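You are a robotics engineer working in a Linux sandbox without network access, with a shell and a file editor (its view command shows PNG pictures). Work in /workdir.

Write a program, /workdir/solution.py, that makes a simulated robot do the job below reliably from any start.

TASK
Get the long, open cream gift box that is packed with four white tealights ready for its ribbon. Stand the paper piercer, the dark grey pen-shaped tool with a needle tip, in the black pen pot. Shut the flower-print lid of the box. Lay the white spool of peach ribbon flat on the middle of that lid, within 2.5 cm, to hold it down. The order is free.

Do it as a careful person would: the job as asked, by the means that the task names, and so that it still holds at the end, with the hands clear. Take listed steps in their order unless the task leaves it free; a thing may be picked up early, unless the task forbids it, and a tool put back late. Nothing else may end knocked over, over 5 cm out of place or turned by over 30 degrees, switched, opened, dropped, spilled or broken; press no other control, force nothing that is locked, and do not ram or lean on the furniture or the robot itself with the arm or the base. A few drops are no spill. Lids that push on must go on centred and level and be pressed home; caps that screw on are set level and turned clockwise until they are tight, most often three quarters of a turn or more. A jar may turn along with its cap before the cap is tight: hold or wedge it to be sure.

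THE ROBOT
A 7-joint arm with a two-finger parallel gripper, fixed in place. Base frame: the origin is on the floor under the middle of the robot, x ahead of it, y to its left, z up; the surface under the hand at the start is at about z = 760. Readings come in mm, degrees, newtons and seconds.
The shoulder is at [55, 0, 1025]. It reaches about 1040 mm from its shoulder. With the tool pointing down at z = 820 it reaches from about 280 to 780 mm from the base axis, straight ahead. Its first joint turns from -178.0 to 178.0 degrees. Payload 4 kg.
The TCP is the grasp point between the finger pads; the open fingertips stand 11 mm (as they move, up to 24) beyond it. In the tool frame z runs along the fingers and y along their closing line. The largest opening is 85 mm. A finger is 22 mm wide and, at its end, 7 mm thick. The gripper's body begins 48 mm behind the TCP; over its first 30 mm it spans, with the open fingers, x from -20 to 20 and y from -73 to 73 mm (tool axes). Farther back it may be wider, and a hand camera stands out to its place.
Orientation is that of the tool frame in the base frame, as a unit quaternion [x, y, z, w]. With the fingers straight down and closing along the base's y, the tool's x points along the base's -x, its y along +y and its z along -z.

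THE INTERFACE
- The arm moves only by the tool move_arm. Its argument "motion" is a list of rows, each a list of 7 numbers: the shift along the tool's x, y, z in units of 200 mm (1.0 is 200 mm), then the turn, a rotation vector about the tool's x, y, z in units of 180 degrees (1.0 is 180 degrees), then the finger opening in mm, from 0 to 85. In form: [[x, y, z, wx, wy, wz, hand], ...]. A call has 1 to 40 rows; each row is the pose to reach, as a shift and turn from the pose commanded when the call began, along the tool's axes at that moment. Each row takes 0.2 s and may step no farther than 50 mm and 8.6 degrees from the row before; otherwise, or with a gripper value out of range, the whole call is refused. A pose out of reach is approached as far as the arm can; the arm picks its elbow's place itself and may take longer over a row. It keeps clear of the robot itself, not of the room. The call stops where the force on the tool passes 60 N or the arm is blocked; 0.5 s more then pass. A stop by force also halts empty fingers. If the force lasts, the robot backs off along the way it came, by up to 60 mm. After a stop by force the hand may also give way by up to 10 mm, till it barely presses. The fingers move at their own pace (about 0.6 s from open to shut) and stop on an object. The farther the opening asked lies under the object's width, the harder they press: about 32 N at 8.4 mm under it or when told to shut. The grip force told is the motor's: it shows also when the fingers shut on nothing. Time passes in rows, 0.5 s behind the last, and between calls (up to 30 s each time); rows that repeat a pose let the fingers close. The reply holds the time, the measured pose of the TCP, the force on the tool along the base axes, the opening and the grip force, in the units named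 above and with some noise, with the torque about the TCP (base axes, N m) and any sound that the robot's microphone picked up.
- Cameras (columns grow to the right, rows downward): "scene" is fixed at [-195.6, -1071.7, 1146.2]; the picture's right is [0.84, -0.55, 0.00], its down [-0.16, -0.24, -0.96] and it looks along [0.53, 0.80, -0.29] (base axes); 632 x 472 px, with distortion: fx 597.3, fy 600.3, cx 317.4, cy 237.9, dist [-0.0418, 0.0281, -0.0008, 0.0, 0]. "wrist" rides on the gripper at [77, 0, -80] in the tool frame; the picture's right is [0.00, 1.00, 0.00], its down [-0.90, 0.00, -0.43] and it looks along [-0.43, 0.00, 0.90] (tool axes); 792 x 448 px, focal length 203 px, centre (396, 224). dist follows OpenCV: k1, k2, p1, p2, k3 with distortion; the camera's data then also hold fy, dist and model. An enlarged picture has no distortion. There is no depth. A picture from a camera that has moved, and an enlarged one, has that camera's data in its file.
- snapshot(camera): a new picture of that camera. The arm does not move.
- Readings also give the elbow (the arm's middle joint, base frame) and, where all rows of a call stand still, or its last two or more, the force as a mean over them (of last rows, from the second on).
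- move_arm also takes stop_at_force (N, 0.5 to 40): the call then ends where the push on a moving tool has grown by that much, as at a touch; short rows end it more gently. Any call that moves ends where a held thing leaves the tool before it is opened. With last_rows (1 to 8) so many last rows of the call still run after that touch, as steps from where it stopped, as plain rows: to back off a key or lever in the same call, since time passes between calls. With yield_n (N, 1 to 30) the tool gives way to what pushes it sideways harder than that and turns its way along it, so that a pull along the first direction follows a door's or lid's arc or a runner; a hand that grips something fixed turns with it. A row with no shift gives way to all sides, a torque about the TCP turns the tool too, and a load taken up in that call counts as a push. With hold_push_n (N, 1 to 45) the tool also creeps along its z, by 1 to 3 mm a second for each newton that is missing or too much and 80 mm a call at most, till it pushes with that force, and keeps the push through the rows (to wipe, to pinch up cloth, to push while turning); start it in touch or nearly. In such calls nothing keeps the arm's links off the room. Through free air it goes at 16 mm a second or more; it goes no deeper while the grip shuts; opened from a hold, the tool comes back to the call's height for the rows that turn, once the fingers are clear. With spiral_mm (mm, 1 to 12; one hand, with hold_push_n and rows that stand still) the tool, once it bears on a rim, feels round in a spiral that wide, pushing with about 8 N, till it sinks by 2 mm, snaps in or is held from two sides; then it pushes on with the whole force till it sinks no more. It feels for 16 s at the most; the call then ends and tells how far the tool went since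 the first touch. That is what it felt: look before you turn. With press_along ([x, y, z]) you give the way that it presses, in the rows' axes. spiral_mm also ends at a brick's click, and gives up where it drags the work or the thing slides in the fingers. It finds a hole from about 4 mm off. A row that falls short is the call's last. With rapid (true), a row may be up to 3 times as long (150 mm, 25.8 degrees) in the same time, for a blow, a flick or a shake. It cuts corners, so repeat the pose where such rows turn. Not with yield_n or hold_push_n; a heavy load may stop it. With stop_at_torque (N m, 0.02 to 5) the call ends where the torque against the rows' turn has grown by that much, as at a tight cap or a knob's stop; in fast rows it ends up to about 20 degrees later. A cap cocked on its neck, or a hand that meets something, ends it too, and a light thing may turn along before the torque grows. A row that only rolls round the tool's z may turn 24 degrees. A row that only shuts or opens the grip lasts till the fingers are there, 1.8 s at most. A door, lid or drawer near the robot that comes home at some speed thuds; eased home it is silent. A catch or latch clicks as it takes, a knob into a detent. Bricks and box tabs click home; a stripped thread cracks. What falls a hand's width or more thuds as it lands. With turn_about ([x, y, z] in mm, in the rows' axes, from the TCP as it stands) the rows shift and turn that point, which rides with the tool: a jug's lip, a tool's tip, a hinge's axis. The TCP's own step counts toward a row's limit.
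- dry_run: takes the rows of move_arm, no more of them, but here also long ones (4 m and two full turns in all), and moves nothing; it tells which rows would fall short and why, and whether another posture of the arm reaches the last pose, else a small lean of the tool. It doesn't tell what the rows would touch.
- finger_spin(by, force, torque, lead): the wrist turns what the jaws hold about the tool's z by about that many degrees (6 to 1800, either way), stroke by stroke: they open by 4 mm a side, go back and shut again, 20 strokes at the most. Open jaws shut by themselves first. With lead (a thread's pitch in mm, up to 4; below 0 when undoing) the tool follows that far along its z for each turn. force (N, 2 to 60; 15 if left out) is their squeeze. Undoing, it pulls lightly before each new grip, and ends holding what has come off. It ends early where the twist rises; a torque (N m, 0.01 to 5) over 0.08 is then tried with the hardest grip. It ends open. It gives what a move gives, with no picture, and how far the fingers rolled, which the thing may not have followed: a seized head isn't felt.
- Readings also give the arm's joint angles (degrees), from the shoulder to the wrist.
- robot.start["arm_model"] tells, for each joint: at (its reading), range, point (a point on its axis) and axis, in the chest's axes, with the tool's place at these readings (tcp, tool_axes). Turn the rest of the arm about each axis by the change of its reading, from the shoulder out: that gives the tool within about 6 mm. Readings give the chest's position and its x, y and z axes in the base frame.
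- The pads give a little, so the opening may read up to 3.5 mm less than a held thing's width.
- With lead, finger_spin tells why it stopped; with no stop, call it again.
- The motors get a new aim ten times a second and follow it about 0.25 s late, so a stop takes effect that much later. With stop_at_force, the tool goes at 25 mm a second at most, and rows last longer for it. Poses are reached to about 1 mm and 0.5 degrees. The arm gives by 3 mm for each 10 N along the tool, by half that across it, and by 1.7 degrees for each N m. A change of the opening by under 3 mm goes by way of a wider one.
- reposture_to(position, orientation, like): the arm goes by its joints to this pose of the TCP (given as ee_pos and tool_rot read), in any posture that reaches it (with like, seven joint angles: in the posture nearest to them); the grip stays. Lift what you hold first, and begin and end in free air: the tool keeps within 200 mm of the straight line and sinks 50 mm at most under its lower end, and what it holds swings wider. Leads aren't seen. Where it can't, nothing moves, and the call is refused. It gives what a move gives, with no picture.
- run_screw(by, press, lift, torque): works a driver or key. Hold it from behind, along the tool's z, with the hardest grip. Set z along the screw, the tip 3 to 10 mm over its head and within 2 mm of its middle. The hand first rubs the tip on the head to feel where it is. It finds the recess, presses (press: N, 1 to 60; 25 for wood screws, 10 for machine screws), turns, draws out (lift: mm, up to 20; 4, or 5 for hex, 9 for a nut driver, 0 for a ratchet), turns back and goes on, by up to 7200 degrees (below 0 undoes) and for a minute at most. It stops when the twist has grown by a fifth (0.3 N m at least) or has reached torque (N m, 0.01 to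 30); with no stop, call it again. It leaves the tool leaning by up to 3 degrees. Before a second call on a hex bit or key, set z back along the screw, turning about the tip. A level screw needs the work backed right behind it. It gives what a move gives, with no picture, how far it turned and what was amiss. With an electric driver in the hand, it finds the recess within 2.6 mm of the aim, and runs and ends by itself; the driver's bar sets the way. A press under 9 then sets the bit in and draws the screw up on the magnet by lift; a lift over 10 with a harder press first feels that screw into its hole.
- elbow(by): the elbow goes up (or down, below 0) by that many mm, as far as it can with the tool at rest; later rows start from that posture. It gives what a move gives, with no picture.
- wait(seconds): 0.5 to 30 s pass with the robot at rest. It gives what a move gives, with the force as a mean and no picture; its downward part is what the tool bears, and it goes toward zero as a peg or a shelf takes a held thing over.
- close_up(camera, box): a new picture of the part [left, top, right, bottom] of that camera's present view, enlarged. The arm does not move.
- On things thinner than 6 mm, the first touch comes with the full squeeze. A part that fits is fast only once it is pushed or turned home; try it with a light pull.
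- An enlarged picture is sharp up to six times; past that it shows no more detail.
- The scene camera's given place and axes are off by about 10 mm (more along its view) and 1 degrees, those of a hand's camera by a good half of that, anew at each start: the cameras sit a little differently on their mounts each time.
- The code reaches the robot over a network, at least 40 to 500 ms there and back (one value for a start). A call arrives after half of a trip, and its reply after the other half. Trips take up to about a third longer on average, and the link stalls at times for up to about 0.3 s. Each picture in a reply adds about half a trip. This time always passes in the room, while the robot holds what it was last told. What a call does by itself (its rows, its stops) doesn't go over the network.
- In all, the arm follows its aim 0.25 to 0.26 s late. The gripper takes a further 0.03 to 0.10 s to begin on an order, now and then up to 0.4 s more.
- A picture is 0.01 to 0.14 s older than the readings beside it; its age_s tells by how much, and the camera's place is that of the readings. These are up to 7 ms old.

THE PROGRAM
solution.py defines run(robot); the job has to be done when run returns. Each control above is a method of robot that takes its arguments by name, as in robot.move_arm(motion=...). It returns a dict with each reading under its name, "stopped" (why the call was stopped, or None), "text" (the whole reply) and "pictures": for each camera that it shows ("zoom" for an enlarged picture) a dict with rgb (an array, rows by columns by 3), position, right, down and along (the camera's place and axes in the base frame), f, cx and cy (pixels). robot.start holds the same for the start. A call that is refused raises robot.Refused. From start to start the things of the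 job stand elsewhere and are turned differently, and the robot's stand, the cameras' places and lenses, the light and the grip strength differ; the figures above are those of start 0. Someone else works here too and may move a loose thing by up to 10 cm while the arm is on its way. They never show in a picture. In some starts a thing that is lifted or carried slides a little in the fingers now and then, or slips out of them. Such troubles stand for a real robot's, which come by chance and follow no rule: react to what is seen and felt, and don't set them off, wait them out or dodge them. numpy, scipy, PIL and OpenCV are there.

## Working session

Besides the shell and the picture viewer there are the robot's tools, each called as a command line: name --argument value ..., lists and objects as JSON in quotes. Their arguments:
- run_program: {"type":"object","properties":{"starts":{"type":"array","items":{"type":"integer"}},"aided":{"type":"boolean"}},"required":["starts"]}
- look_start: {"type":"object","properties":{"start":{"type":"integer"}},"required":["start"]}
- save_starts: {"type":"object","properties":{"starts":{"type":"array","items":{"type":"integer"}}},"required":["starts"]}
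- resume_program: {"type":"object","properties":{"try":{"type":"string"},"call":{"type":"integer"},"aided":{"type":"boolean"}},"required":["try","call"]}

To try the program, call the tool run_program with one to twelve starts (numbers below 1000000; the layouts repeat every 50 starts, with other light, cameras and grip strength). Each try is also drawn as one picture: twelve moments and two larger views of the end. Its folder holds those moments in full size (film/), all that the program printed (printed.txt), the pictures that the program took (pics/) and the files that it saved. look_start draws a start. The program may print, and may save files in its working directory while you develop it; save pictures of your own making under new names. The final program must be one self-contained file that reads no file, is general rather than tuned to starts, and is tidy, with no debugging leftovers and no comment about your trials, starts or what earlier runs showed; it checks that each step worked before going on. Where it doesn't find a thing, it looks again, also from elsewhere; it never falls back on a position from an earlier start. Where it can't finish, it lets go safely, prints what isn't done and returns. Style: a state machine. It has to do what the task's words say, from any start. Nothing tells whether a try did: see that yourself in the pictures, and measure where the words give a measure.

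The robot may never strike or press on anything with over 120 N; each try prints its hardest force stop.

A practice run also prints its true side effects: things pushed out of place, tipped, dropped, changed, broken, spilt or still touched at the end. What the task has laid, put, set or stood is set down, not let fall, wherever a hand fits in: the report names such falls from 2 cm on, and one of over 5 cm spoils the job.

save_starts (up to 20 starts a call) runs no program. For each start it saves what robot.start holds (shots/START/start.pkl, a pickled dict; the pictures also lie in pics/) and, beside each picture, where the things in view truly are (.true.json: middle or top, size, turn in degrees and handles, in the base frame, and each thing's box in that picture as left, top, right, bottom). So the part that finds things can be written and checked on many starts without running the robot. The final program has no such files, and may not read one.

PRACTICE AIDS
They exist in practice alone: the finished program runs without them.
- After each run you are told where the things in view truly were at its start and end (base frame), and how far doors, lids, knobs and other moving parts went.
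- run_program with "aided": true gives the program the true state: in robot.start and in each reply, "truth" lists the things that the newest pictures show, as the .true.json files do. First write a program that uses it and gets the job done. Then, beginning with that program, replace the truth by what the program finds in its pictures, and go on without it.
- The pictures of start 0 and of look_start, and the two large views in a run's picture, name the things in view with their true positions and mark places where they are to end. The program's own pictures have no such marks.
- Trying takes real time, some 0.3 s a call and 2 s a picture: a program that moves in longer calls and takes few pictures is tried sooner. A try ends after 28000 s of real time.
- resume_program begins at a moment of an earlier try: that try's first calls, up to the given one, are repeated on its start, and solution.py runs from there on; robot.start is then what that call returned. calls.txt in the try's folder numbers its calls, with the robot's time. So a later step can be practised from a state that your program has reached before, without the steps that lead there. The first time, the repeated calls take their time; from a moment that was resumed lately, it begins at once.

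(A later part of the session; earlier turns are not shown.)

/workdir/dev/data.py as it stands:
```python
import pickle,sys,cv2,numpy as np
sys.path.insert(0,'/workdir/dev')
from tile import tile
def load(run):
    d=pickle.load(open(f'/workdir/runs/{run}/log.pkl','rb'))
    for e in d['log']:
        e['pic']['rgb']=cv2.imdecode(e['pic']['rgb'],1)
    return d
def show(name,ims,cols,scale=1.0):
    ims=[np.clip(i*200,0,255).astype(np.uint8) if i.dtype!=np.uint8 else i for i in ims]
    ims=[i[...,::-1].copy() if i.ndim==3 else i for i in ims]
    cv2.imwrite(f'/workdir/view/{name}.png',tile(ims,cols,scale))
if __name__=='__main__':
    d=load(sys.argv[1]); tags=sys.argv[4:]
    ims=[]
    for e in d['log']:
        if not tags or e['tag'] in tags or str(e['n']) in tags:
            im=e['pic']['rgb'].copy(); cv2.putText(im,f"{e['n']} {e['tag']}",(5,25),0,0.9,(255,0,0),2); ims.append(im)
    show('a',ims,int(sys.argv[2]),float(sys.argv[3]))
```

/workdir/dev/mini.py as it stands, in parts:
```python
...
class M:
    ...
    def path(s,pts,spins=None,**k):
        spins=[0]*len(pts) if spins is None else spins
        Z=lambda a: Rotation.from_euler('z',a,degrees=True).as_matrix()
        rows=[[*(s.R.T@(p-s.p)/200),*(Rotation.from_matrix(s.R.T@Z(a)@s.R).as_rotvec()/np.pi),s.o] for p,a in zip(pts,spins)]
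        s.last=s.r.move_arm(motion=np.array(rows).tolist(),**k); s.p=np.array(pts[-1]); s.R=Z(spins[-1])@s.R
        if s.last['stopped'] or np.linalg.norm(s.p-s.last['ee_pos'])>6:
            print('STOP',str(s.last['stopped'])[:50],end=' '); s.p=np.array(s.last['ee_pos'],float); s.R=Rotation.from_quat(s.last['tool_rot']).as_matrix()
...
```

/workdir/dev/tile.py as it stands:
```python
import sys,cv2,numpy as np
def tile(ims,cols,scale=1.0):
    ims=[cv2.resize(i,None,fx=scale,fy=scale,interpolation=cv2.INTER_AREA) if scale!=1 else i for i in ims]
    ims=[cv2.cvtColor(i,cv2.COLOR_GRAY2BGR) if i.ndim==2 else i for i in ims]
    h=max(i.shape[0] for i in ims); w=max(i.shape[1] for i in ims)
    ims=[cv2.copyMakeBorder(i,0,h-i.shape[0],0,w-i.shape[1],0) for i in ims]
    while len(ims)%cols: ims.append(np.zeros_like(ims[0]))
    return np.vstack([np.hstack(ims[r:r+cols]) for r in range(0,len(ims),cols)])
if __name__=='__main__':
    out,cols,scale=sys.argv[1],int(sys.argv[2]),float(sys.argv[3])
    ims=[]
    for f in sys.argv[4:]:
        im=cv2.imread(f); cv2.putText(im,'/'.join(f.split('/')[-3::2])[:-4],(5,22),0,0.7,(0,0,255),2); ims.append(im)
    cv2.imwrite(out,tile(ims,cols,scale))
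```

View /workdir/runs/037_start25/film.png

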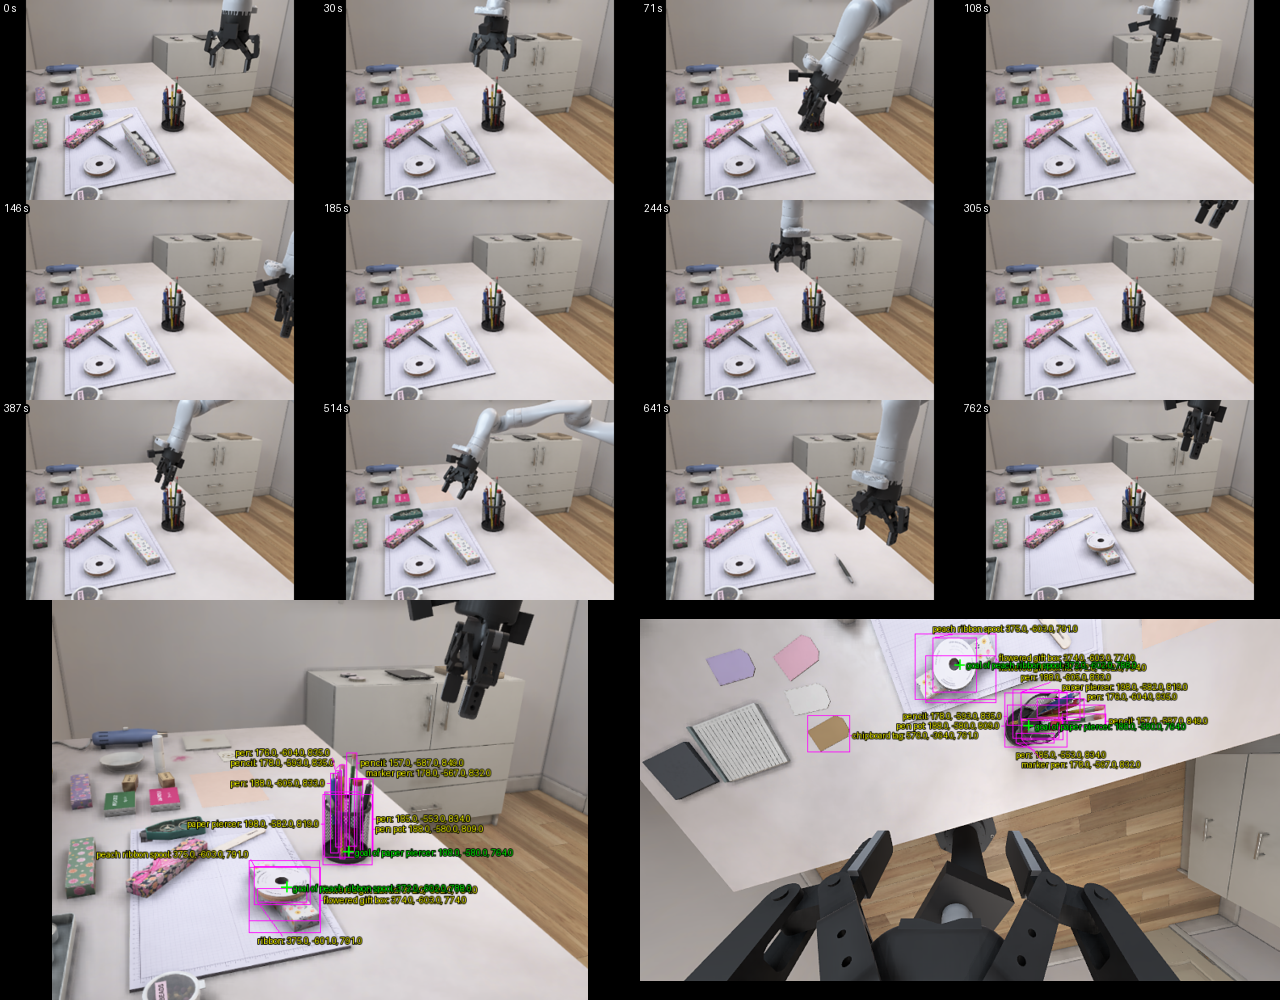

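```bash
cd /workdir && cut -c1-170 runs/037_start25/trace.txt | sed -n '1,400p' | awk '/-- find_piercer/{f=1} f' | head -60; echo ....; cut -c1-190 runs/037_start25/trace.txt | awk '/-- take_piercer/{f=1} f' | head -50
```

```text
-- find_piercer 
      search [<paper piercer/piercer [287.4, -284.9, 763.0] h145.0 L0.68> <paper piercer/piercer [394.9, -722.4, 763.0] h65.0 L0.67> <paper piercer/piercer [484.9, -622.4
59 move 16 t 138.4 [311.4, -211.8, 880.7] F [0.1, 0.3, 0.2] w 85.1 [18, 37, 77, 121, -35, 56, -74] 
60 pic
61 move 19 t 143.3 [255.4, -226.3, 887.6] F [0.1, 0.4, 0.1] w 85.1 [-16, 13, 41, 129, -16, 40, 43] 
62 pic
63 move 8 t 146.1 [251.1, -237.5, 887.1] F [0.3, 0.3, -0.4] w 85.1 [-5, 17, 56, 128, -21, 42, -2] 
64 pic
      search [<paper piercer/piercer [181.4, -390.9, 763.0] h0.0 L-0.00>] 0.2s
      refine <paper piercer/piercer [162.6, -410.7, 770.8] h25.0 L0.00> 0.1s
65 move 14 t 150.3 [363.7, -573.7, 865.3] F [-0.3, -0.3, 1.2] w 85.1 [-23, 63, 65, 69, -36, 61, -49] 
66 pic
67 move 10 t 153.7 [391.4, -610.9, 864.4] F [-0.3, -0.3, -0.1] w 85.1 [-45, 48, 30, 80, -39, 35, 28] 
68 pic
69 move 5 t 155.9 [335.3, -629.8, 867.3] F [1.1, -0.5, -0.2] w 85.1 [-42, 54, 45, 71, -36, 50, -2] 
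70 pic
      search [<paper piercer/piercer [462.9, -666.4, 763.0] h100.0 L0.69>] 0.2s
      refine <paper piercer/piercer [460.0, -651.8, 767.4] h86.9 L0.61> 0.1s
      needle_end [0.000 86.916] 0.0s
71 move 14 t 160.1 [387.2, -541.9, 867.4] F [-0.4, 1.2, -0.2] w 85.1 [-64, 48, 7, 70, -29, 60, 88] 
72 pic
73 move 9 t 163.2 [473.4, -528.2, 873.3] F [0.3, 0.9, 0.0] w 85.1 [-36, 50, 32, 68, -31, 55, 18] 
74 pic
75 move 3 t 165.0 [414.3, -570.2, 872.8] F [0.3, -0.6, -0.5] w 85.1 [-43, 50, 32, 68, -32, 55, 19] 
76 pic
      search [<paper piercer/piercer [476.9, -624.4, 763.0] h40.0 L0.68>] 0.2s
      refine <paper piercer/piercer [479.1, -621.8, 766.3] h33.7 L0.58> 0.1s
77 move 12 t 168.8 [296.6, -382.1, 1070.5] F [0.0, 0.5, 0.9] w 85.1 [-26, 13, 42, 91, -11, 70, 11] 
78 repo 0 t 171.6 [297.3, -383.0, 1070.5] F [-0.3, -0.5, 0.2] w 85.1 [-57, 12, 2, 89, 0, 69, 0] 
79 move 15 t 175.4 [-96.4, -397.7, 1148.2] F [0.4, 0.4, -0.3] w 85.1 [-82, -1, 30, 93, 1, 66, -1] 
80 pic
81 move 10 t 178.5 [160.2, -414.8, 1146.6] F [0.1, -0.3, 0.2] w 85.1 [-62, -1, 14, 93, 1, 66, -2] 
82 pic
83 move 10 t 181.6 [379.0, -285.1, 1148.6] F [0.1, 0.4, -0.4] w 85.1 [-44, 0, -2, 92, 1, 66, -1] 
84 pic
85 move 10 t 184.7 [485.0, -50.0, 1149.0] F [0.1, -0.1, 0.0] w 85.1 [-24, 0, -18, 92, 1, 66, -1] 
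86 pic
87 move 10 t 187.8 [436.4, 203.2, 1150.2] F [0.1, 0.0, -0.4] w 85.1 [-5, 1, -34, 91, 1, 67, -1] 
88 pic
      search [<paper piercer/piercer [395.3, -721.0, 763.0] h80.0 L0.74> <paper piercer/piercer [487.8, -621.0, 763.0] h25.0 L0.63> <paper piercer/piercer [922.8, -538.5,
89 move 31 t 199.6 [365.5, -571.9, 862.1] F [-0.6, 0.4, 0.0] w 85.1 [-44, 50, 14, 69, 17, 54, -82] 
90 pic
91 move 10 t 203.5 [392.5, -608.9, 862.6] F [-0.5, 0.1, -0.4] w 85.1 [-71, 47, -18, 78, 26, 32, -20] 
92 pic
93 move 5 t 206.3 [335.7, -629.4, 867.4] F [-0.1, -0.7, 0.3] w 85.1 [-66, 48, -8, 70, 21, 46, -38] 
94 pic
      search [<paper piercer/piercer [463.3, -665.0, 763.0] h100.0 L0.70>] 0.2s
      refine <paper piercer/piercer [461.4, -647.6, 766.0] h80.2 L0.63> 0.1s
      needle_end [0.000 260.215] 0.0s
95 move 22 t 212.2 [617.0, -136.0, 869.7] F [-0.2, 0.6, 0.1] w 85.1 [-10, 38, -7, 91, 31, 43, -74] 
96 pic
97 move 8 t 215.1 [650.5, -137.9, 879.1] F [0.6, -0.1, -0.7] w 85.1 [-28, 47, -29, 74, 26, 58, -18] 
98 pic
99 move 3 t 216.9 [630.4, -206.0, 882.5] F [-0.7, 1.2, -0.1] w 85.1 [-35, 46, -29, 74, 25, 58, -18] 
100 pic
      search [<paper piercer/piercer [663.3, -232.0, 763.0] h35.0 L0.54>] 0.2s
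      refine <paper piercer/piercer [671.1, -222.3, 760.7] h45.2 L0.54> 0.1s
101 move 16 t 221.5 [388.0, -538.8, 868.3] F [0.2, 0.3, -0.6] w 85.1 [-89, 57, -49, 68, 25, 58, 53] 
102 pic
103 move 9 t 224.4 [474.1, -528.0, 873.0] F [0.2, -0.5, 0.0] w 85.1 [-62, 50, -20, 67, 21, 52, -14] 
....
-- take_piercer 
284 move 21 t 649.8 [410.2, -371.3, 825.6] F [0.5, 0.2, -0.5] w 23.7 [13, 92, 87, 76, -31, 76, -86] 
285 pic
      refine <paper piercer/piercer [371.7, -404.2, 760.0] h220.4 L0.92> 0.0s
286 move 7 t 652.3 [410.0, -372.1, 791.6] F [-0.8, -0.5, 0.4] w 23.7 [13, 95, 85, 75, -33, 75, -88] 
287 move 7 t 654.4 [410.4, -371.9, 781.3] F [-0.8, 0.1, 1.6] w 23.7 [13, 96, 85, 75, -33, 75, -89] stopped in row 7: the force on the tool changed by as much a
288 move 3 t 655.9 [411.0, -372.6, 781.5] F [0.3, -1.0, -0.6] w 10.4 [12, 96, 85, 75, -33, 75, -89] 
289 pic
      slip_mark 54 0.0s
290 move 12 t 659.4 [411.2, -371.8, 902.2] F [-0.5, 0.0, 0.2] w 10.4 [-10, 52, 72, 87, -50, 78, -53] 
291 pic
      slip_mark 51 0.0s
292 move 24 t 665.5 [195.1, -580.6, 1075.4] F [0.1, -0.1, 0.7] w 10.4 [-67, 46, 59, 51, -62, 106, -75] 
293 pic
      slip_mark 55 0.0s
-- stand_piercer 
294 pic
      refine <pen pot/pot_rim [186.0, -579.7, 760.0] h0.0 L0.54> 0.0s
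295 move 33 t 673.6 [195.6, -580.7, 943.3] F [0.2, -0.2, -0.8] w 10.4 [-63, 52, 58, 69, -64, 92, -62] 
296 move 10 t 676.4 [196.0, -579.5, 928.6] F [-0.6, -0.2, 0.7] w 10.4 [-63, 53, 58, 70, -65, 91, -61] 
297 pic
      refine <pen pot/pot_rim [186.0, -579.5, 760.0] h0.0 L0.40> 0.0s
298 move 3 t 678.4 [195.9, -579.6, 928.9] F [0.8, 0.7, -0.1] w 15.0 [-63, 53, 58, 70, -65, 91, -61] 
299 move 13 t 681.8 [196.8, -580.1, 1018.6] F [-0.2, -0.3, -0.4] w 15.0 [-65, 48, 59, 60, -62, 99, -69] 
-- check_pot 
300 move 34 t 689.8 [100.1, -581.1, 993.7] F [0.2, 0.1, -0.4] w 85.3 [-90, 37, -16, 67, 19, 74, 115] 
301 pic
302 move 9 t 692.7 [136.7, -550.1, 993.4] F [-0.6, 0.3, 0.0] w 85.3 [-78, 40, -3, 60, 11, 85, 61] 
303 pic
304 move 19 t 697.7 [230.3, -541.8, 993.6] F [0.7, 0.2, -0.4] w 85.3 [-70, 42, 18, 57, -20, 89, -56] 
305 pic
      search [<pen pot/pot_rim [187.4, -579.6, 759.5] h0.0 L0.54>] 0.0s
      refine <pen pot/pot_rim [188.2, -579.5, 756.9] h0.0 L0.57> 0.0s
      search [<paper piercer/piercer [274.2, -611.5, 760.0] h55.0 L0.45>] 0.3s
      refine <paper piercer/piercer [243.7, -650.9, 735.9] h44.5 L0.48> 0.1s
-- find_spool 
306 move 13 t 702.0 [194.4, -429.4, 1069.7] F [-1.1, 1.2, 0.2] w 85.3 [-66, 12, 8, 90, -2, 69, 2] 
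307 repo 0 t 703.1 [194.3, -429.8, 1069.5] F [0.9, 0.5, 0.5] w 85.3 [-69, 12, 5, 89, -1, 69, 1] 
308 move 4 t 704.6 [235.5, -390.1, 1149.1] F [0.6, -0.4, -0.4] w 85.3 [-64, 0, 2, 92, 0, 67, -1] 
309 pic
      search [<paper pad/pad [375.1, -716.9, 760.0] h45.0 L0.39>] 0.4s
      refine <paper pad/pad [372.8, -720.4, 760.0] h44.0 L0.51> 0.1s
      search [<ribbon spool/spool [505.6, -659.4, 763.0] h0.0 L0.82> <ribbon spool/spool [468.1, -624.4, 763.0] h0.0 L0.42> <ribbon spool/spool [580.6, -834.4, 763.0] h0.0 L0.41>] 0.9s
310 move 14 t 709.9 [395.7, -543.2, 873.4] F [0.7, 0.1, -0.8] w 85.3 [-78, 50, -16, 70, -15, 54, 81] 
311 pic
312 move 9 t 712.9 [484.0, -549.4, 872.2] F [0.4, -0.4, -0.4] w 85.3 [-44, 45, 15, 79, -21, 32, 15] 
313 pic
314 move 3 t 714.6 [424.6, -590.3, 872.6] F [-0.1, -0.1, 0.5] w 85.3 [-50, 45, 16, 79, -22, 32, 15] 
315 pic
      search [<ribbon spool/spool [503.6, -659.4, 763.0] h0.0 L0.86>] 0.0s
```

```bash
cd /workdir && cat dev/mini.py dev/spy.py dev/build.sh; python -c "import mujoco" ; sed -n 292,302p runs/037_start25/calls.txt | cut -c1-200; grep -n plan_insertions runs/03[5-7]*/trace.txt | cut -c1-170
```

```text
import numpy as np, cv2
from scipy.spatial.transform import Rotation
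UP=np.array([0,0,1.])
def level(h): return np.array([np.cos(np.radians(h)),np.sin(np.radians(h)),0])
class M:
    def __init__(s,robot,opening=72):
        s.r=robot; s.last=robot.start; s.o=opening; s.p=np.array(s.last['ee_pos'],float); s.R=Rotation.from_quat(s.last['tool_rot']).as_matrix(); s.p0=s.p.copy(); s.T={}; s.cam=robot.snapshot(camera='scene'); s.upd(s.cam); s.cam=s.cam['pictures']['scene']; s.b0=s.box()
    def upd(s,r):
        for t in r.get('truth',[]): s.T[t['name']]=t
    def box(s): return np.array(s.T['flowered gift box lid']['pivot'])
    def path(s,pts,spins=None,**k):
        spins=[0]*len(pts) if spins is None else spins
        Z=lambda a: Rotation.from_euler('z',a,degrees=True).as_matrix()
        rows=[[*(s.R.T@(p-s.p)/200),*(Rotation.from_matrix(s.R.T@Z(a)@s.R).as_rotvec()/np.pi),s.o] for p,a in zip(pts,spins)]
        s.last=s.r.move_arm(motion=np.array(rows).tolist(),**k); s.p=np.array(pts[-1]); s.R=Z(spins[-1])@s.R
        if s.last['stopped'] or np.linalg.norm(s.p-s.last['ee_pos'])>6:
            print('STOP',str(s.last['stopped'])[:50],end=' '); s.p=np.array(s.last['ee_pos'],float); s.R=Rotation.from_quat(s.last['tool_rot']).as_matrix()
    def go(s,p,step=10,spin=0,**k):
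        n=int(max(np.linalg.norm(p-s.p)/step,abs(spin)/6))+1
        s.path([s.p+(p-s.p)*(i+1)/n for i in range(n)],[spin*(i+1)/n for i in range(n)],**k)
    def state(s,label):
        r=s.r.wait(seconds=1); s.upd(s.r.snapshot(camera='scene'))
        print(label,'F%.1f,%.1f,%.1f'%tuple(r['force']),'b%d,%d,%d'%tuple((s.box()-s.b0).round()),end=' | ')
    def zoom(s,p,half=55):
        c=s.cam; d=np.array(p)-c['position']; z=d@c['along']; u=c['cx']+c['f']*(d@c['right'])/z; v=c['cy']+c['f']*(d@c['down'])/z
        s.r.close_up(camera='scene',box=[int(max(u-half,0)),int(max(v-half*.75,0)),int(min(u+half,632)),int(min(v+half*.75,472))])


# ---- development only: logging of calls ----
import pickle, time, traceback
class Spy:
    def __init__(s,robot):
        s._r=robot; s.start=robot.start; s.Refused=robot.Refused; s.log=[]; s.out=open('trace.txt','w'); s.last=robot.start; s.tag=''; s.n=0
    def say(s,*a): print(*a,file=s.out,flush=True)
    def __getattr__(s,name):
        def call(**kw):
            s.n+=1
            try: r=getattr(s._r,name)(**kw)
            except s._r.Refused as e: s.say(s.n,name,'REFUSED',e); raise
            if r.get('pictures'):
                for c,p in r['pictures'].items():
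                    p=dict(p); p['rgb']=cv2.imencode('.png',p['rgb'])[1]
                    s.log.append(dict(n=s.n,tag=s.tag,camera=kw.get('camera'),pic=p,seat=(s.job.eye.shift,s.job.eye.twist),**{k:s.last[k] for k in('ee_pos','tool_rot','width','t')}))
                s.say(s.n,'pic')
            elif 'ee_pos' in r:
                s.last=r
                s.say(s.n,name[:4],len(kw.get('motion',[])),'t',r['t'],r['ee_pos'],'F',r['force'],'w',r['width'],np.round(r['joint angles']).astype(int).tolist(),str(r['stopped'] or '')[:60])
            return r
        return call
    def save(s):
        pickle.dump(dict(start=dict(s.start),log=s.log),open('log.pkl','wb')); s.out.close()
def brief(x):
    if isinstance(x,Sighting): return f'<{x.look.name}/{x.look.paint.__name__[6:]} {x.foot.round(1).tolist()} h{x.heading:.1f} L{x.likeness:.2f}>'
    if isinstance(x,Insertion): return f'<tilt {x.grip.tilt} needle {x.needle.round().tolist()} lean {np.degrees(np.arccos(-(x.axes@x.grip.along)[2])):.0f} head {bearing(-x.axes[:,1])+90:.0f} room {x.room:.1f}>'
    if isinstance(x,np.ndarray): return str(x.round(1).tolist()) if x.size<5 else '..'
    if isinstance(x,(list,tuple)): return '['+' '.join(brief(i) for i in x[:3])+']'
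    if isinstance(x,(float,np.floating)): return f'{x:.3f}'
    return str(x).replace('array','').replace('np.float64','')[:130]
def run(robot):
    spy=Spy(robot); G=globals()
    if 'wrist' not in robot.start.get('pictures',{}):
        spy.start=dict(robot.start); spy.start['pictures']=robot.snapshot(camera='wrist')['pictures']
    def traced(f,name):
        def g(*a,**k):
            t=time.process_time(); r=f(*a,**k)
            if spy.tag=='bring_spool' and name=='refine': return r
            spy.say('     ',name,brief(r),f'{time.process_time()-t:.1f}s'); return r
        return g
    for n in 'refine search needle_end slip_mark lid_evidence plan_insertions plan_top_grip plan_staging plan_draw plan_laying away_from_pad'.split(): G[n]=traced(G[n],n)
    SpoolPlanner.plain_grip=traced(SpoolPlanner.plain_grip,'plan_spool_grip'); SpoolPlanner.grip_and_winding=traced(SpoolPlanner.grip_and_winding,'plan_winding')
    Eye.calibrate=traced(Eye.calibrate,'calibrate'); Arm.weight=traced(Arm.weight,'weight')
    def staged(f,name):
        def g(self):
            spy.tag=name; spy.say('--',name,brief(self.box) if name=='lay_spool' else '')
            try: return f(self)
            except Setback as e: spy.say('!! SETBACK',e); raise
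        return g
    for n in 'recover survey shut_lid check_lid measure_pot find_piercer shift_piercer take_piercer stand_piercer check_pot find_spool take_spool bring_spool lay_spool check_spool'.split(): setattr(Job,n,staged(getattr(Job,n),n))
    try: spy.job=Job(spy); spy.job.run()
    finally: spy.save()
#!/bin/sh
cd /workdir
if [ "$1" = final ]; then cat src/[1-7]*.py > solution.py; else cat src/[1-7]*.py dev/spy.py > solution.py; fi
python -c "import ast;ast.parse(open('solution.py').read())" && wc -l solution.py
292 665.5 s move_arm
293 665.7 s close_up
294 666.1 s close_up
295 673.6 s move_arm
296 676.4 s move_arm
297 676.6 s close_up
298 678.4 s move_arm
299 681.8 s move_arm
300 689.8 s move_arm
301 690.1 s close_up
302 692.7 s move_arm
runs/035_start13/trace.txt:210:      plan_insertions [<tilt 60 needle [226.0, -446.0, 795.0] lean 3 head -0 room 7.0> <tilt 60 needle [223.0, -446.0, 795.0] lean 6 head -
runs/036_start13/trace.txt:90:      plan_insertions [<tilt 60 needle [219.0, -448.0, 795.0] lean 6 head -0 room 7.3> <tilt 60 needle [225.0, -445.0, 799.0] lean 3 head 20
runs/036_start17/trace.txt:90:      plan_insertions [<tilt 60 needle [67.0, -511.0, 791.0] lean 10 head 20 room 7.2> <tilt 60 needle [73.0, -508.0, 795.0] lean 6 head 20 
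runs/036_start18/trace.txt:90:      plan_insertions [<tilt 60 needle [370.0, -499.0, 791.0] lean 10 head 30 room 7.3> <tilt 60 needle [379.0, -505.0, 799.0] lean 3 head -
runs/036_start19/trace.txt:90:      plan_insertions [<tilt 60 needle [426.0, -496.0, 791.0] lean 3 head 230 room 6.9> <tilt 60 needle [435.0, -496.0, 791.0] lean 6 head 2
runs/036_start21/trace.txt:90:      plan_insertions [<tilt 60 needle [371.0, -507.0, 799.0] lean 3 head 230 room 7.0> <tilt 60 needle [374.0, -507.0, 799.0] lean 6 head 2
runs/036_start22/trace.txt:90:      plan_insertions [<tilt 50 needle [487.0, -587.0, 799.0] lean 3 head 260 room 7.4> <tilt 60 needle [487.0, -587.0, 799.0] lean 3 head 2
runs/037_start13/trace.txt:90:      plan_insertions [<tilt 60 needle [219.0, -441.0, 801.0] lean 6 head 10 room 7.2> <tilt 60 needle [219.0, -447.0, 801.0] lean 6 head -0
runs/037_start18/trace.txt:90:      plan_insertions [<tilt 60 needle [379.0, -496.0, 805.0] lean 6 head 30 room 7.8> <tilt 60 needle [379.0, -496.0, 805.0] lean 6 head 40
runs/037_start21/trace.txt:90:      plan_insertions [<tilt 50 needle [370.0, -503.0, 805.0] lean 6 head 230 room 7.0> <tilt 60 needle [370.0, -503.0, 805.0] lean 6 head 2
runs/037_start24/trace.txt:90:      plan_insertions [<tilt 60 needle [408.0, -665.0, 805.0] lean 6 head 270 room 7.1> <tilt 50 needle [402.0, -659.0, 805.0] lean 6 head 2
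runs/037_start25/trace.txt:90:      plan_insertions [<tilt 60 needle [200.0, -580.0, 801.0] lean 6 head -0 room 7.9> <tilt 60 needle [200.0, -580.0, 801.0] lean 6 head -1
runs/037_start26/trace.txt:90:      plan_insertions [<tilt 60 needle [84.0, -583.0, 801.0] lean 3 head 180 room 7.0> <tilt 60 needle [87.0, -583.0, 801.0] lean 6 head 190
```

```bash
cd /workdir && OMP_NUM_THREADS=1 python dev/data.py 037_start25 3 0.65 39 41 43 45 47 49 51 53 55 57 294 297 301 303 305
```

```text
(no output)
```

```bash
cd /workdir && python -c "import mujoco; print(mujoco.__version__)"
```

```text
3.10.0
```

View /workdir/view/a.png

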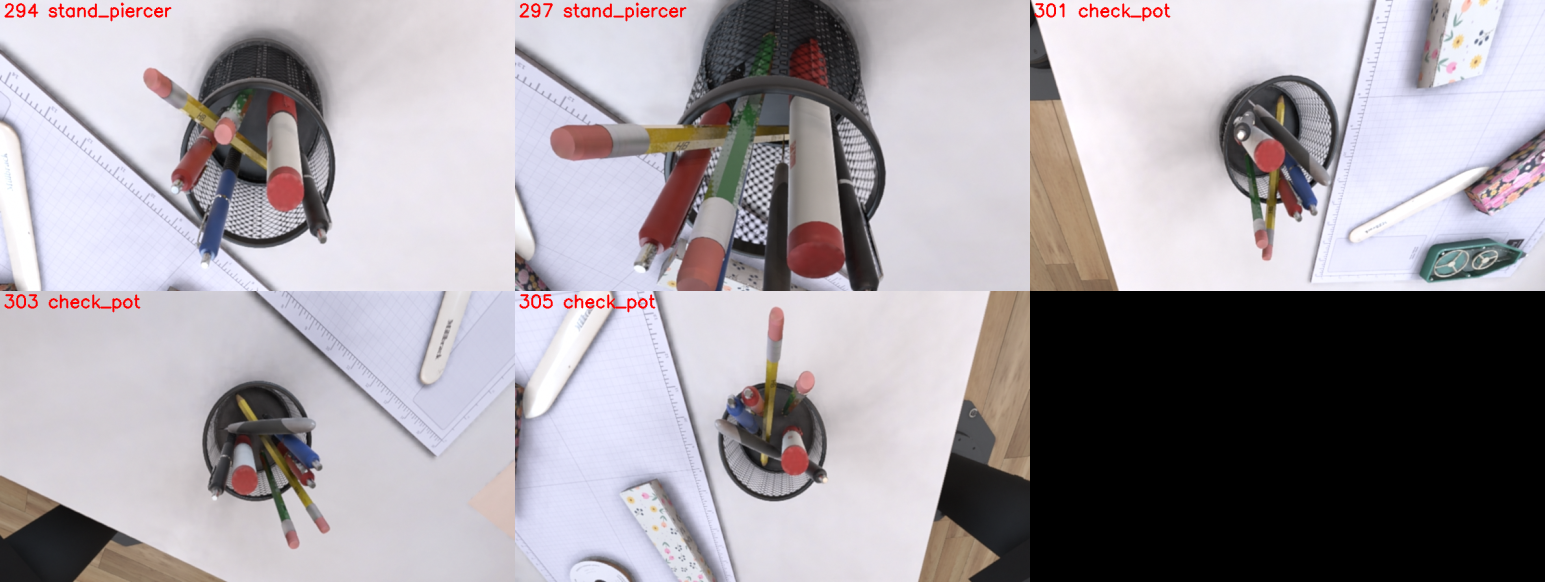

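```bash
cd /workdir && python - <<'E'
import cv2,glob,sys
sys.path.insert(0,'dev')
from tile import tile
fs=sorted(glob.glob('runs/037_start25/film/*.png'))
ims=[]
for f in fs:
    im=cv2.imread(f); h,w=im.shape[:2]
    c=im[int(h*.33):int(h*.7),int(w*.45):int(w*.67)]
    c=cv2.resize(c,(250,330),interpolation=cv2.INTER_CUBIC); cv2.putText(c,f.split('/')[-1],(3,15),0,0.5,(0,0,255),1); ims.append(c)
cv2.imwrite('view/b.png',tile(ims,6,1))
E
OMP_NUM_THREADS=1 python dev/data.py 037_start25 4 0.5 measure_pot; sed -n 1,90p runs/037_start25/trace.txt | grep -v 'pic$' | cut -c1-130 | grep -v search
```

```text
-- survey 
1 move 18 t 4.2 [225.5, -418.6, 1070.2] F [-1.0, -0.2, 0.2] w 85.3 [-82, 13, -17, 89, 5, 69, -4] 
2 repo 0 t 6.1 [225.5, -418.5, 1069.9] F [0.2, 0.8, 0.0] w 85.3 [-67, 12, 2, 89, 0, 69, 0] 
3 move 9 t 8.8 [24.3, -427.5, 1156.6] F [-0.5, 0.0, 0.1] w 85.3 [-79, -1, 15, 91, 0, 68, 0] 
5 move 10 t 12.1 [275.3, -369.8, 1157.2] F [1.0, 0.8, -0.3] w 85.3 [-60, 0, 0, 91, 0, 68, 0] 
7 move 10 t 15.1 [448.8, -180.7, 1157.1] F [0.2, 0.5, 0.4] w 85.3 [-40, 0, -15, 90, 0, 68, 0] 
9 move 10 t 18.2 [479.7, 74.1, 1156.6] F [0.1, 1.4, 0.7] w 85.3 [-21, 0, -31, 90, 0, 68, 0] 
11 move 27 t 29.6 [230.9, -580.7, 994.8] F [0.5, 0.1, -0.2] w 85.3 [-84, 42, -8, 56, -9, 80, 81] 
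13 move 9 t 32.5 [314.5, -471.9, 995.4] F [-0.8, -0.8, -0.1] w 85.3 [-55, 24, 10, 88, -6, 55, 5] 
15 move 9 t 35.5 [455.0, -458.2, 994.5] F [-0.3, 0.2, 0.9] w 85.3 [-30, 43, 29, 57, -6, 80, -72] 
      calibrate True 0.6s
17 move 12 t 39.6 [268.6, -372.2, 1154.1] F [0.3, 0.1, -0.7] w 85.3 [-38, -1, 22, 92, 1, 67, -1] 
      refine <paper pad/pad [368.1, -718.9, 760.0] h44.2 L0.72> 0.1s
19 move 19 t 45.4 [105.3, -571.1, 992.0] F [-0.5, -0.2, -0.2] w 85.3 [-76, 37, 16, 65, -7, 77, 132] 
21 move 9 t 48.4 [145.1, -550.0, 992.1] F [0.2, -0.4, -0.2] w 85.3 [-65, 39, 28, 64, -13, 82, 76] 
23 move 16 t 52.7 [202.7, -522.1, 991.5] F [-0.4, 0.1, -0.2] w 85.3 [-52, 42, 52, 66, -34, 89, -23] 
      refine <pen pot/pot_rim [187.5, -579.5, 754.5] h0.0 L0.63> 0.1s
-- shut_lid 
25 move 18 t 70.5 [362.6, -538.0, 881.0] F [-0.5, 0.3, 0.1] w 85.3 [-42, 38, 29, 96, -40, 28, 33] 
27 move 4 t 72.6 [410.4, -552.2, 897.6] F [0.6, 0.4, -0.2] w 85.3 [-42, 51, 35, 62, -30, 67, 17] 
29 move 3 t 74.4 [349.7, -586.3, 896.6] F [0.6, 0.7, -0.4] w 85.3 [-48, 51, 36, 62, -31, 67, 17] 
      refine <gift box/open_box [374.8, -603.4, 760.5] h55.2 L0.71> 0.2s
      refine <gift box/shut_box [426.5, -707.7, 748.3] h79.7 L0.50> 0.2s
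      calibrate True 0.4s
      refine <gift box/open_box [374.0, -603.6, 764.7] h55.7 L0.76> 0.2s
      lid_evidence -0.027 0.0s
      lid_evidence 0.100 0.0s
31 move 5 t 79.0 [425.5, -639.4, 882.0] F [-0.3, -0.1, 1.1] w 0.0 [-56, 64, 27, 33, -30, 78, 36] 
32 move 10 t 81.8 [425.6, -639.7, 834.4] F [0.0, 0.5, -0.7] w 0.0 [-55, 66, 26, 38, -30, 72, 38] 
33 move 23 t 87.8 [371.8, -602.2, 813.8] F [-0.2, -0.5, -0.1] w 0.0 [-54, 58, 26, 61, -32, 59, 48] 
34 move 6 t 89.7 [372.8, -602.1, 810.3] F [-0.2, -0.5, -0.5] w 0.0 [-54, 58, 26, 61, -32, 59, 48] stopped in row 6: the force on t
35 move 3 t 91.1 [372.8, -602.1, 810.3] F [-1.0, -0.5, 0.3] w 0.0 [-54, 58, 26, 61, -32, 59, 48] 
36 move 8 t 93.5 [370.2, -602.1, 860.0] F [0.4, 0.8, 1.0] w 0.0 [-54, 54, 27, 59, -30, 64, 46] 
-- check_lid 
37 move 7 t 95.7 [338.0, -515.8, 873.2] F [-0.3, -0.3, -0.4] w 85.1 [-43, 35, 28, 104, -43, 23, 37] 
39 move 4 t 97.8 [385.0, -530.2, 887.6] F [0.2, -0.1, 0.8] w 85.1 [-40, 47, 37, 72, -31, 62, 19] 
41 move 5 t 100.0 [344.3, -549.7, 897.0] F [-0.3, 0.6, -0.1] w 85.1 [-44, 52, 44, 62, -34, 75, -4] 
      refine <gift box/open_box [397.6, -598.1, 761.7] h148.8 L0.18> 0.1s
      refine <gift box/shut_box [374.5, -604.6, 763.2] h55.8 L0.74> 0.1s
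-- measure_pot 
43 move 12 t 105.0 [121.7, -497.1, 996.9] F [0.6, 0.9, 0.7] w 85.1 [-73, 26, 28, 86, -28, 70, 90] 
45 move 9 t 107.9 [214.2, -511.5, 1002.4] F [0.2, 1.3, 1.3] w 85.1 [-47, 31, 43, 81, -24, 69, 18] 
47 move 3 t 109.6 [146.6, -526.3, 1003.4] F [-1.0, 0.1, 0.7] w 85.1 [-54, 31, 45, 81, -25, 69, 19] 
      refine <pen pot/pot_rim [188.4, -580.6, 759.5] h0.0 L0.59> 0.0s
49 move 11 t 113.1 [230.8, -456.6, 1002.8] F [0.3, -1.3, 0.2] w 85.1 [-47, 34, 32, 73, -9, 84, 55] 
51 move 4 t 115.2 [160.1, -424.5, 991.3] F [-0.6, 0.8, -0.3] w 85.1 [-54, 22, 29, 91, -7, 70, 77] 
53 move 10 t 118.2 [81.5, -493.8, 1002.4] F [0.6, -0.3, -0.9] w 85.1 [-69, 24, 20, 86, 0, 65, 130] 
55 move 31 t 125.5 [172.1, -465.0, 1003.3] F [-0.3, 0.3, 0.3] w 85.1 [-45, 37, 68, 84, -42, 88, -54] 
57 move 6 t 127.8 [108.3, -494.8, 1001.6] F [0.5, 0.3, -0.6] w 85.1 [-60, 41, 58, 72, -37, 94, -18] 
      refine <pen pot/pot_rim [188.4, -580.4, 758.4] h0.0 L0.42> 0.1s
      plan_insertions [<tilt 60 needle [200.0, -580.0, 801.0] lean 6 head -0 room 7.9> <tilt 60 needle [200.0, -580.0, 801.0] lean
```

View /workdir/view/b.png

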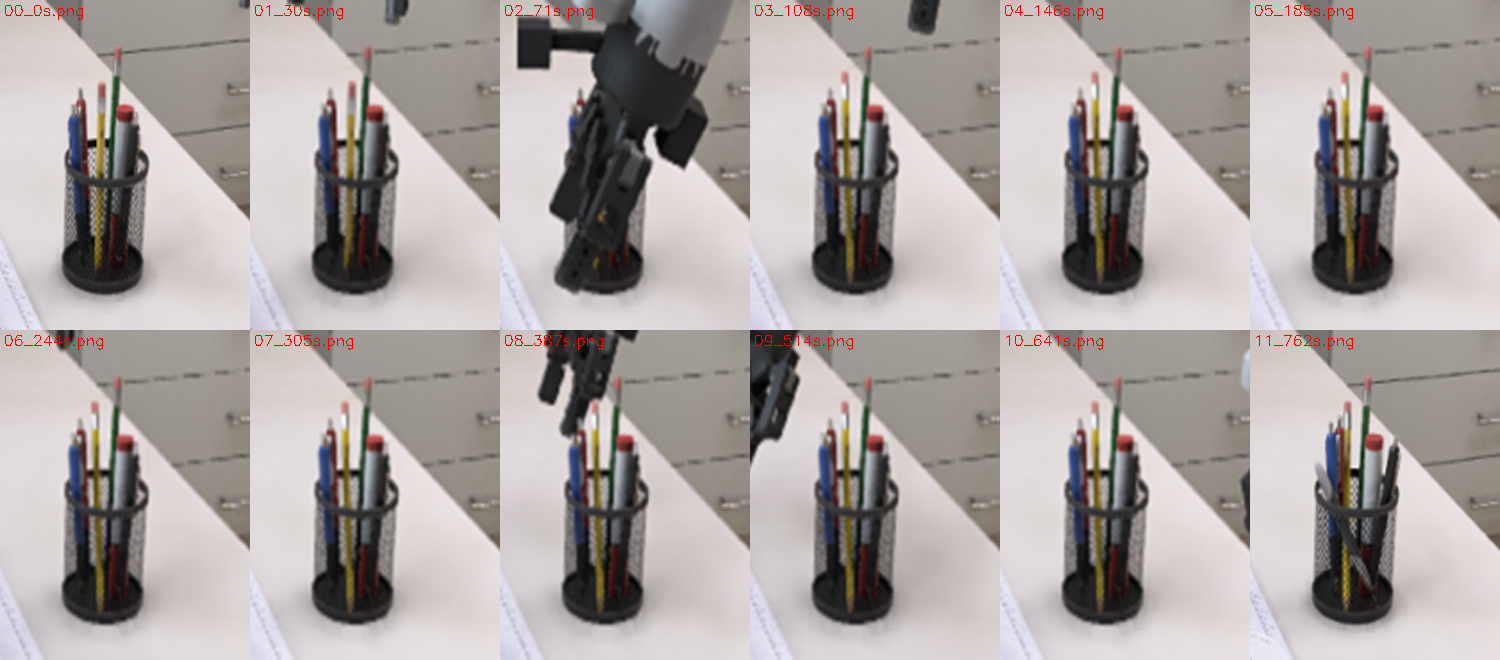

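View /workdir/view/a.png

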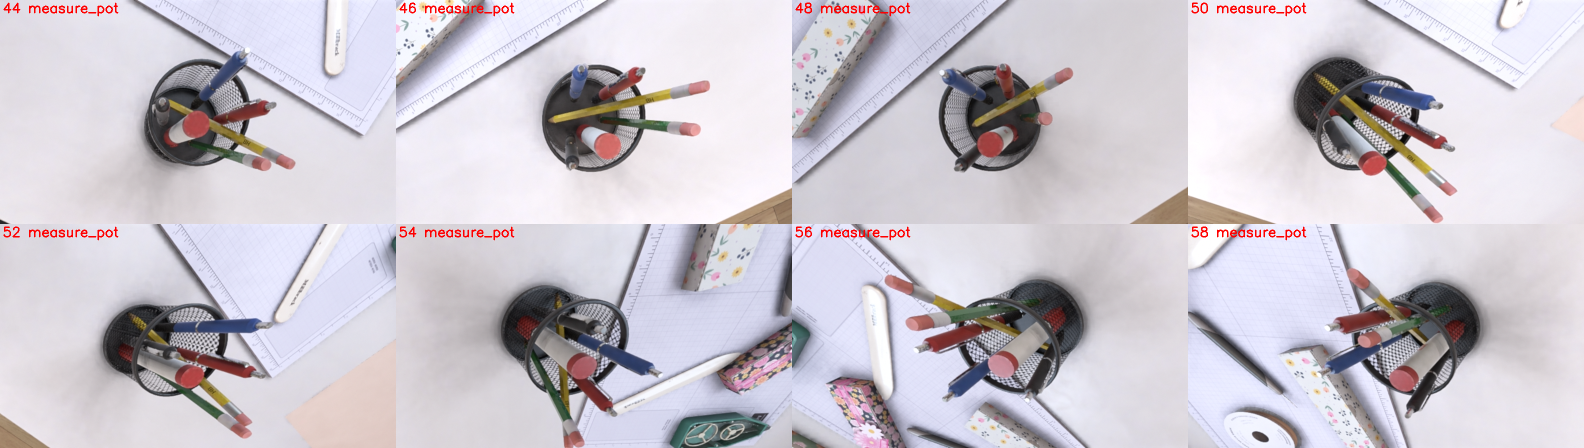

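```bash
cd /workdir && sed -n 17,42p runs/037_start25/calls.txt | tr '\n' ';'; echo; sed -n 1,45p runs/037_start25/trace.txt | grep search | cut -c1-100,200-; OMP_NUM_THREADS=1 python dev/data.py 037_start25 4 0.5 12 14 16 18 20 22 24 26 28 30 38 40
```

```text
17 39.6 s move_arm;18 39.8 s close_up;19 45.4 s move_arm;20 45.6 s close_up;21 48.4 s move_arm;22 48.6 s close_up;23 52.7 s move_arm;24 52.9 s close_up;25 70.5 s move_arm;26 70.8 s close_up;27 72.6 s move_arm;28 72.8 s close_up;29 74.4 s move_arm;30 74.6 s close_up;31 79.0 s move_arm;32 81.8 s move_arm;33 87.8 s move_arm;34 89.7 s move_arm;35 91.1 s move_arm;36 93.5 s move_arm;37 95.7 s move_arm;38 95.9 s close_up;39 97.8 s move_arm;40 98.1 s close_up;41 100.0 s move_arm;42 100.2 s close_up;
      search [<gift box/open_box [382.9, -602.4, 763.0] h55.0 L0.65>] 1.2s
      search [<gift box/open_box [379.9, -590.4, 763.0] h55.0 L0.70>] 1.2s
      search [<gift box/open_box [376.9, -581.4, 763.0] h55.0 L0.69>] 1.2s
      search [<gift box/open_box [697.9, -182.4, 763.0] h45.0 L0.23>] 1.2s
      search [<paper pad/pad [366.9, -718.4, 760.0] h45.0 L0.65>] 0.4s
      search [<pen pot/pot_foot [187.4, -577.4, 763.0] h0.0 L0.72> <pen pot/pot_foot [297.4, -904.9,
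      search [<pen pot/pot_rim [188.4, -580.4, 763.0] h0.0 L0.39>] 0.0s
      search [<gift box/open_box [373.4, -601.4, 763.0] h55.0 L0.47> <gift box/open_box [655.9, -811
      search [<gift box/shut_box [403.4, -626.4, 763.0] h55.0 L0.53> <gift box/shut_box [268.4, -268
      search [<gift box/open_box [375.4, -602.4, 763.0] h55.0 L0.75>] 0.7s
```

View /workdir/view/a.png

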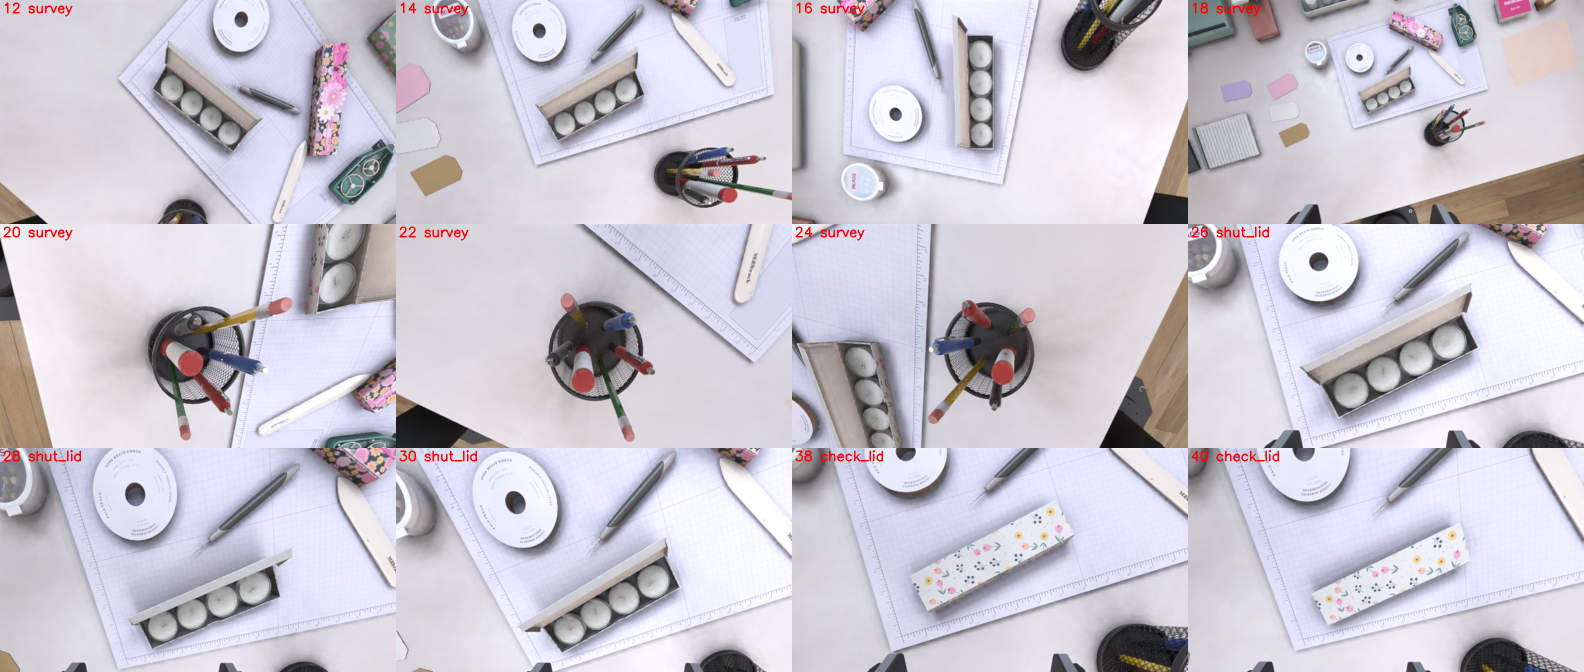

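```bash
cd /workdir && python - <<'E'
import cv2,glob,sys
sys.path.insert(0,'dev')
from tile import tile
fs=sorted(glob.glob('runs/037_start25/film/*.png'))
print(cv2.imread(fs[0]).shape)
ims=[]
for i,(cx,cy) in ((0,(480,90)),(2,(350,200)),(3,(380,90)),(6,(330,110)),(8,(350,150)),(9,(290,140)),(10,(490,250)),(11,(440,80))):
    im=cv2.imread(fs[i]); x=min(max(cx-110,0),im.shape[1]-220); y=min(max(cy-120,0),im.shape[0]-240)
    c=cv2.resize(im[y:y+240,x:x+220],None,fx=1.75,fy=1.75,interpolation=cv2.INTER_CUBIC); cv2.putText(c,fs[i].split('/')[-1],(3,15),0,0.5,(0,0,255),1); ims.append(c)
cv2.imwrite('view/b.png',tile(ims,4,1))
E
```

```text
(400, 640, 3)
```

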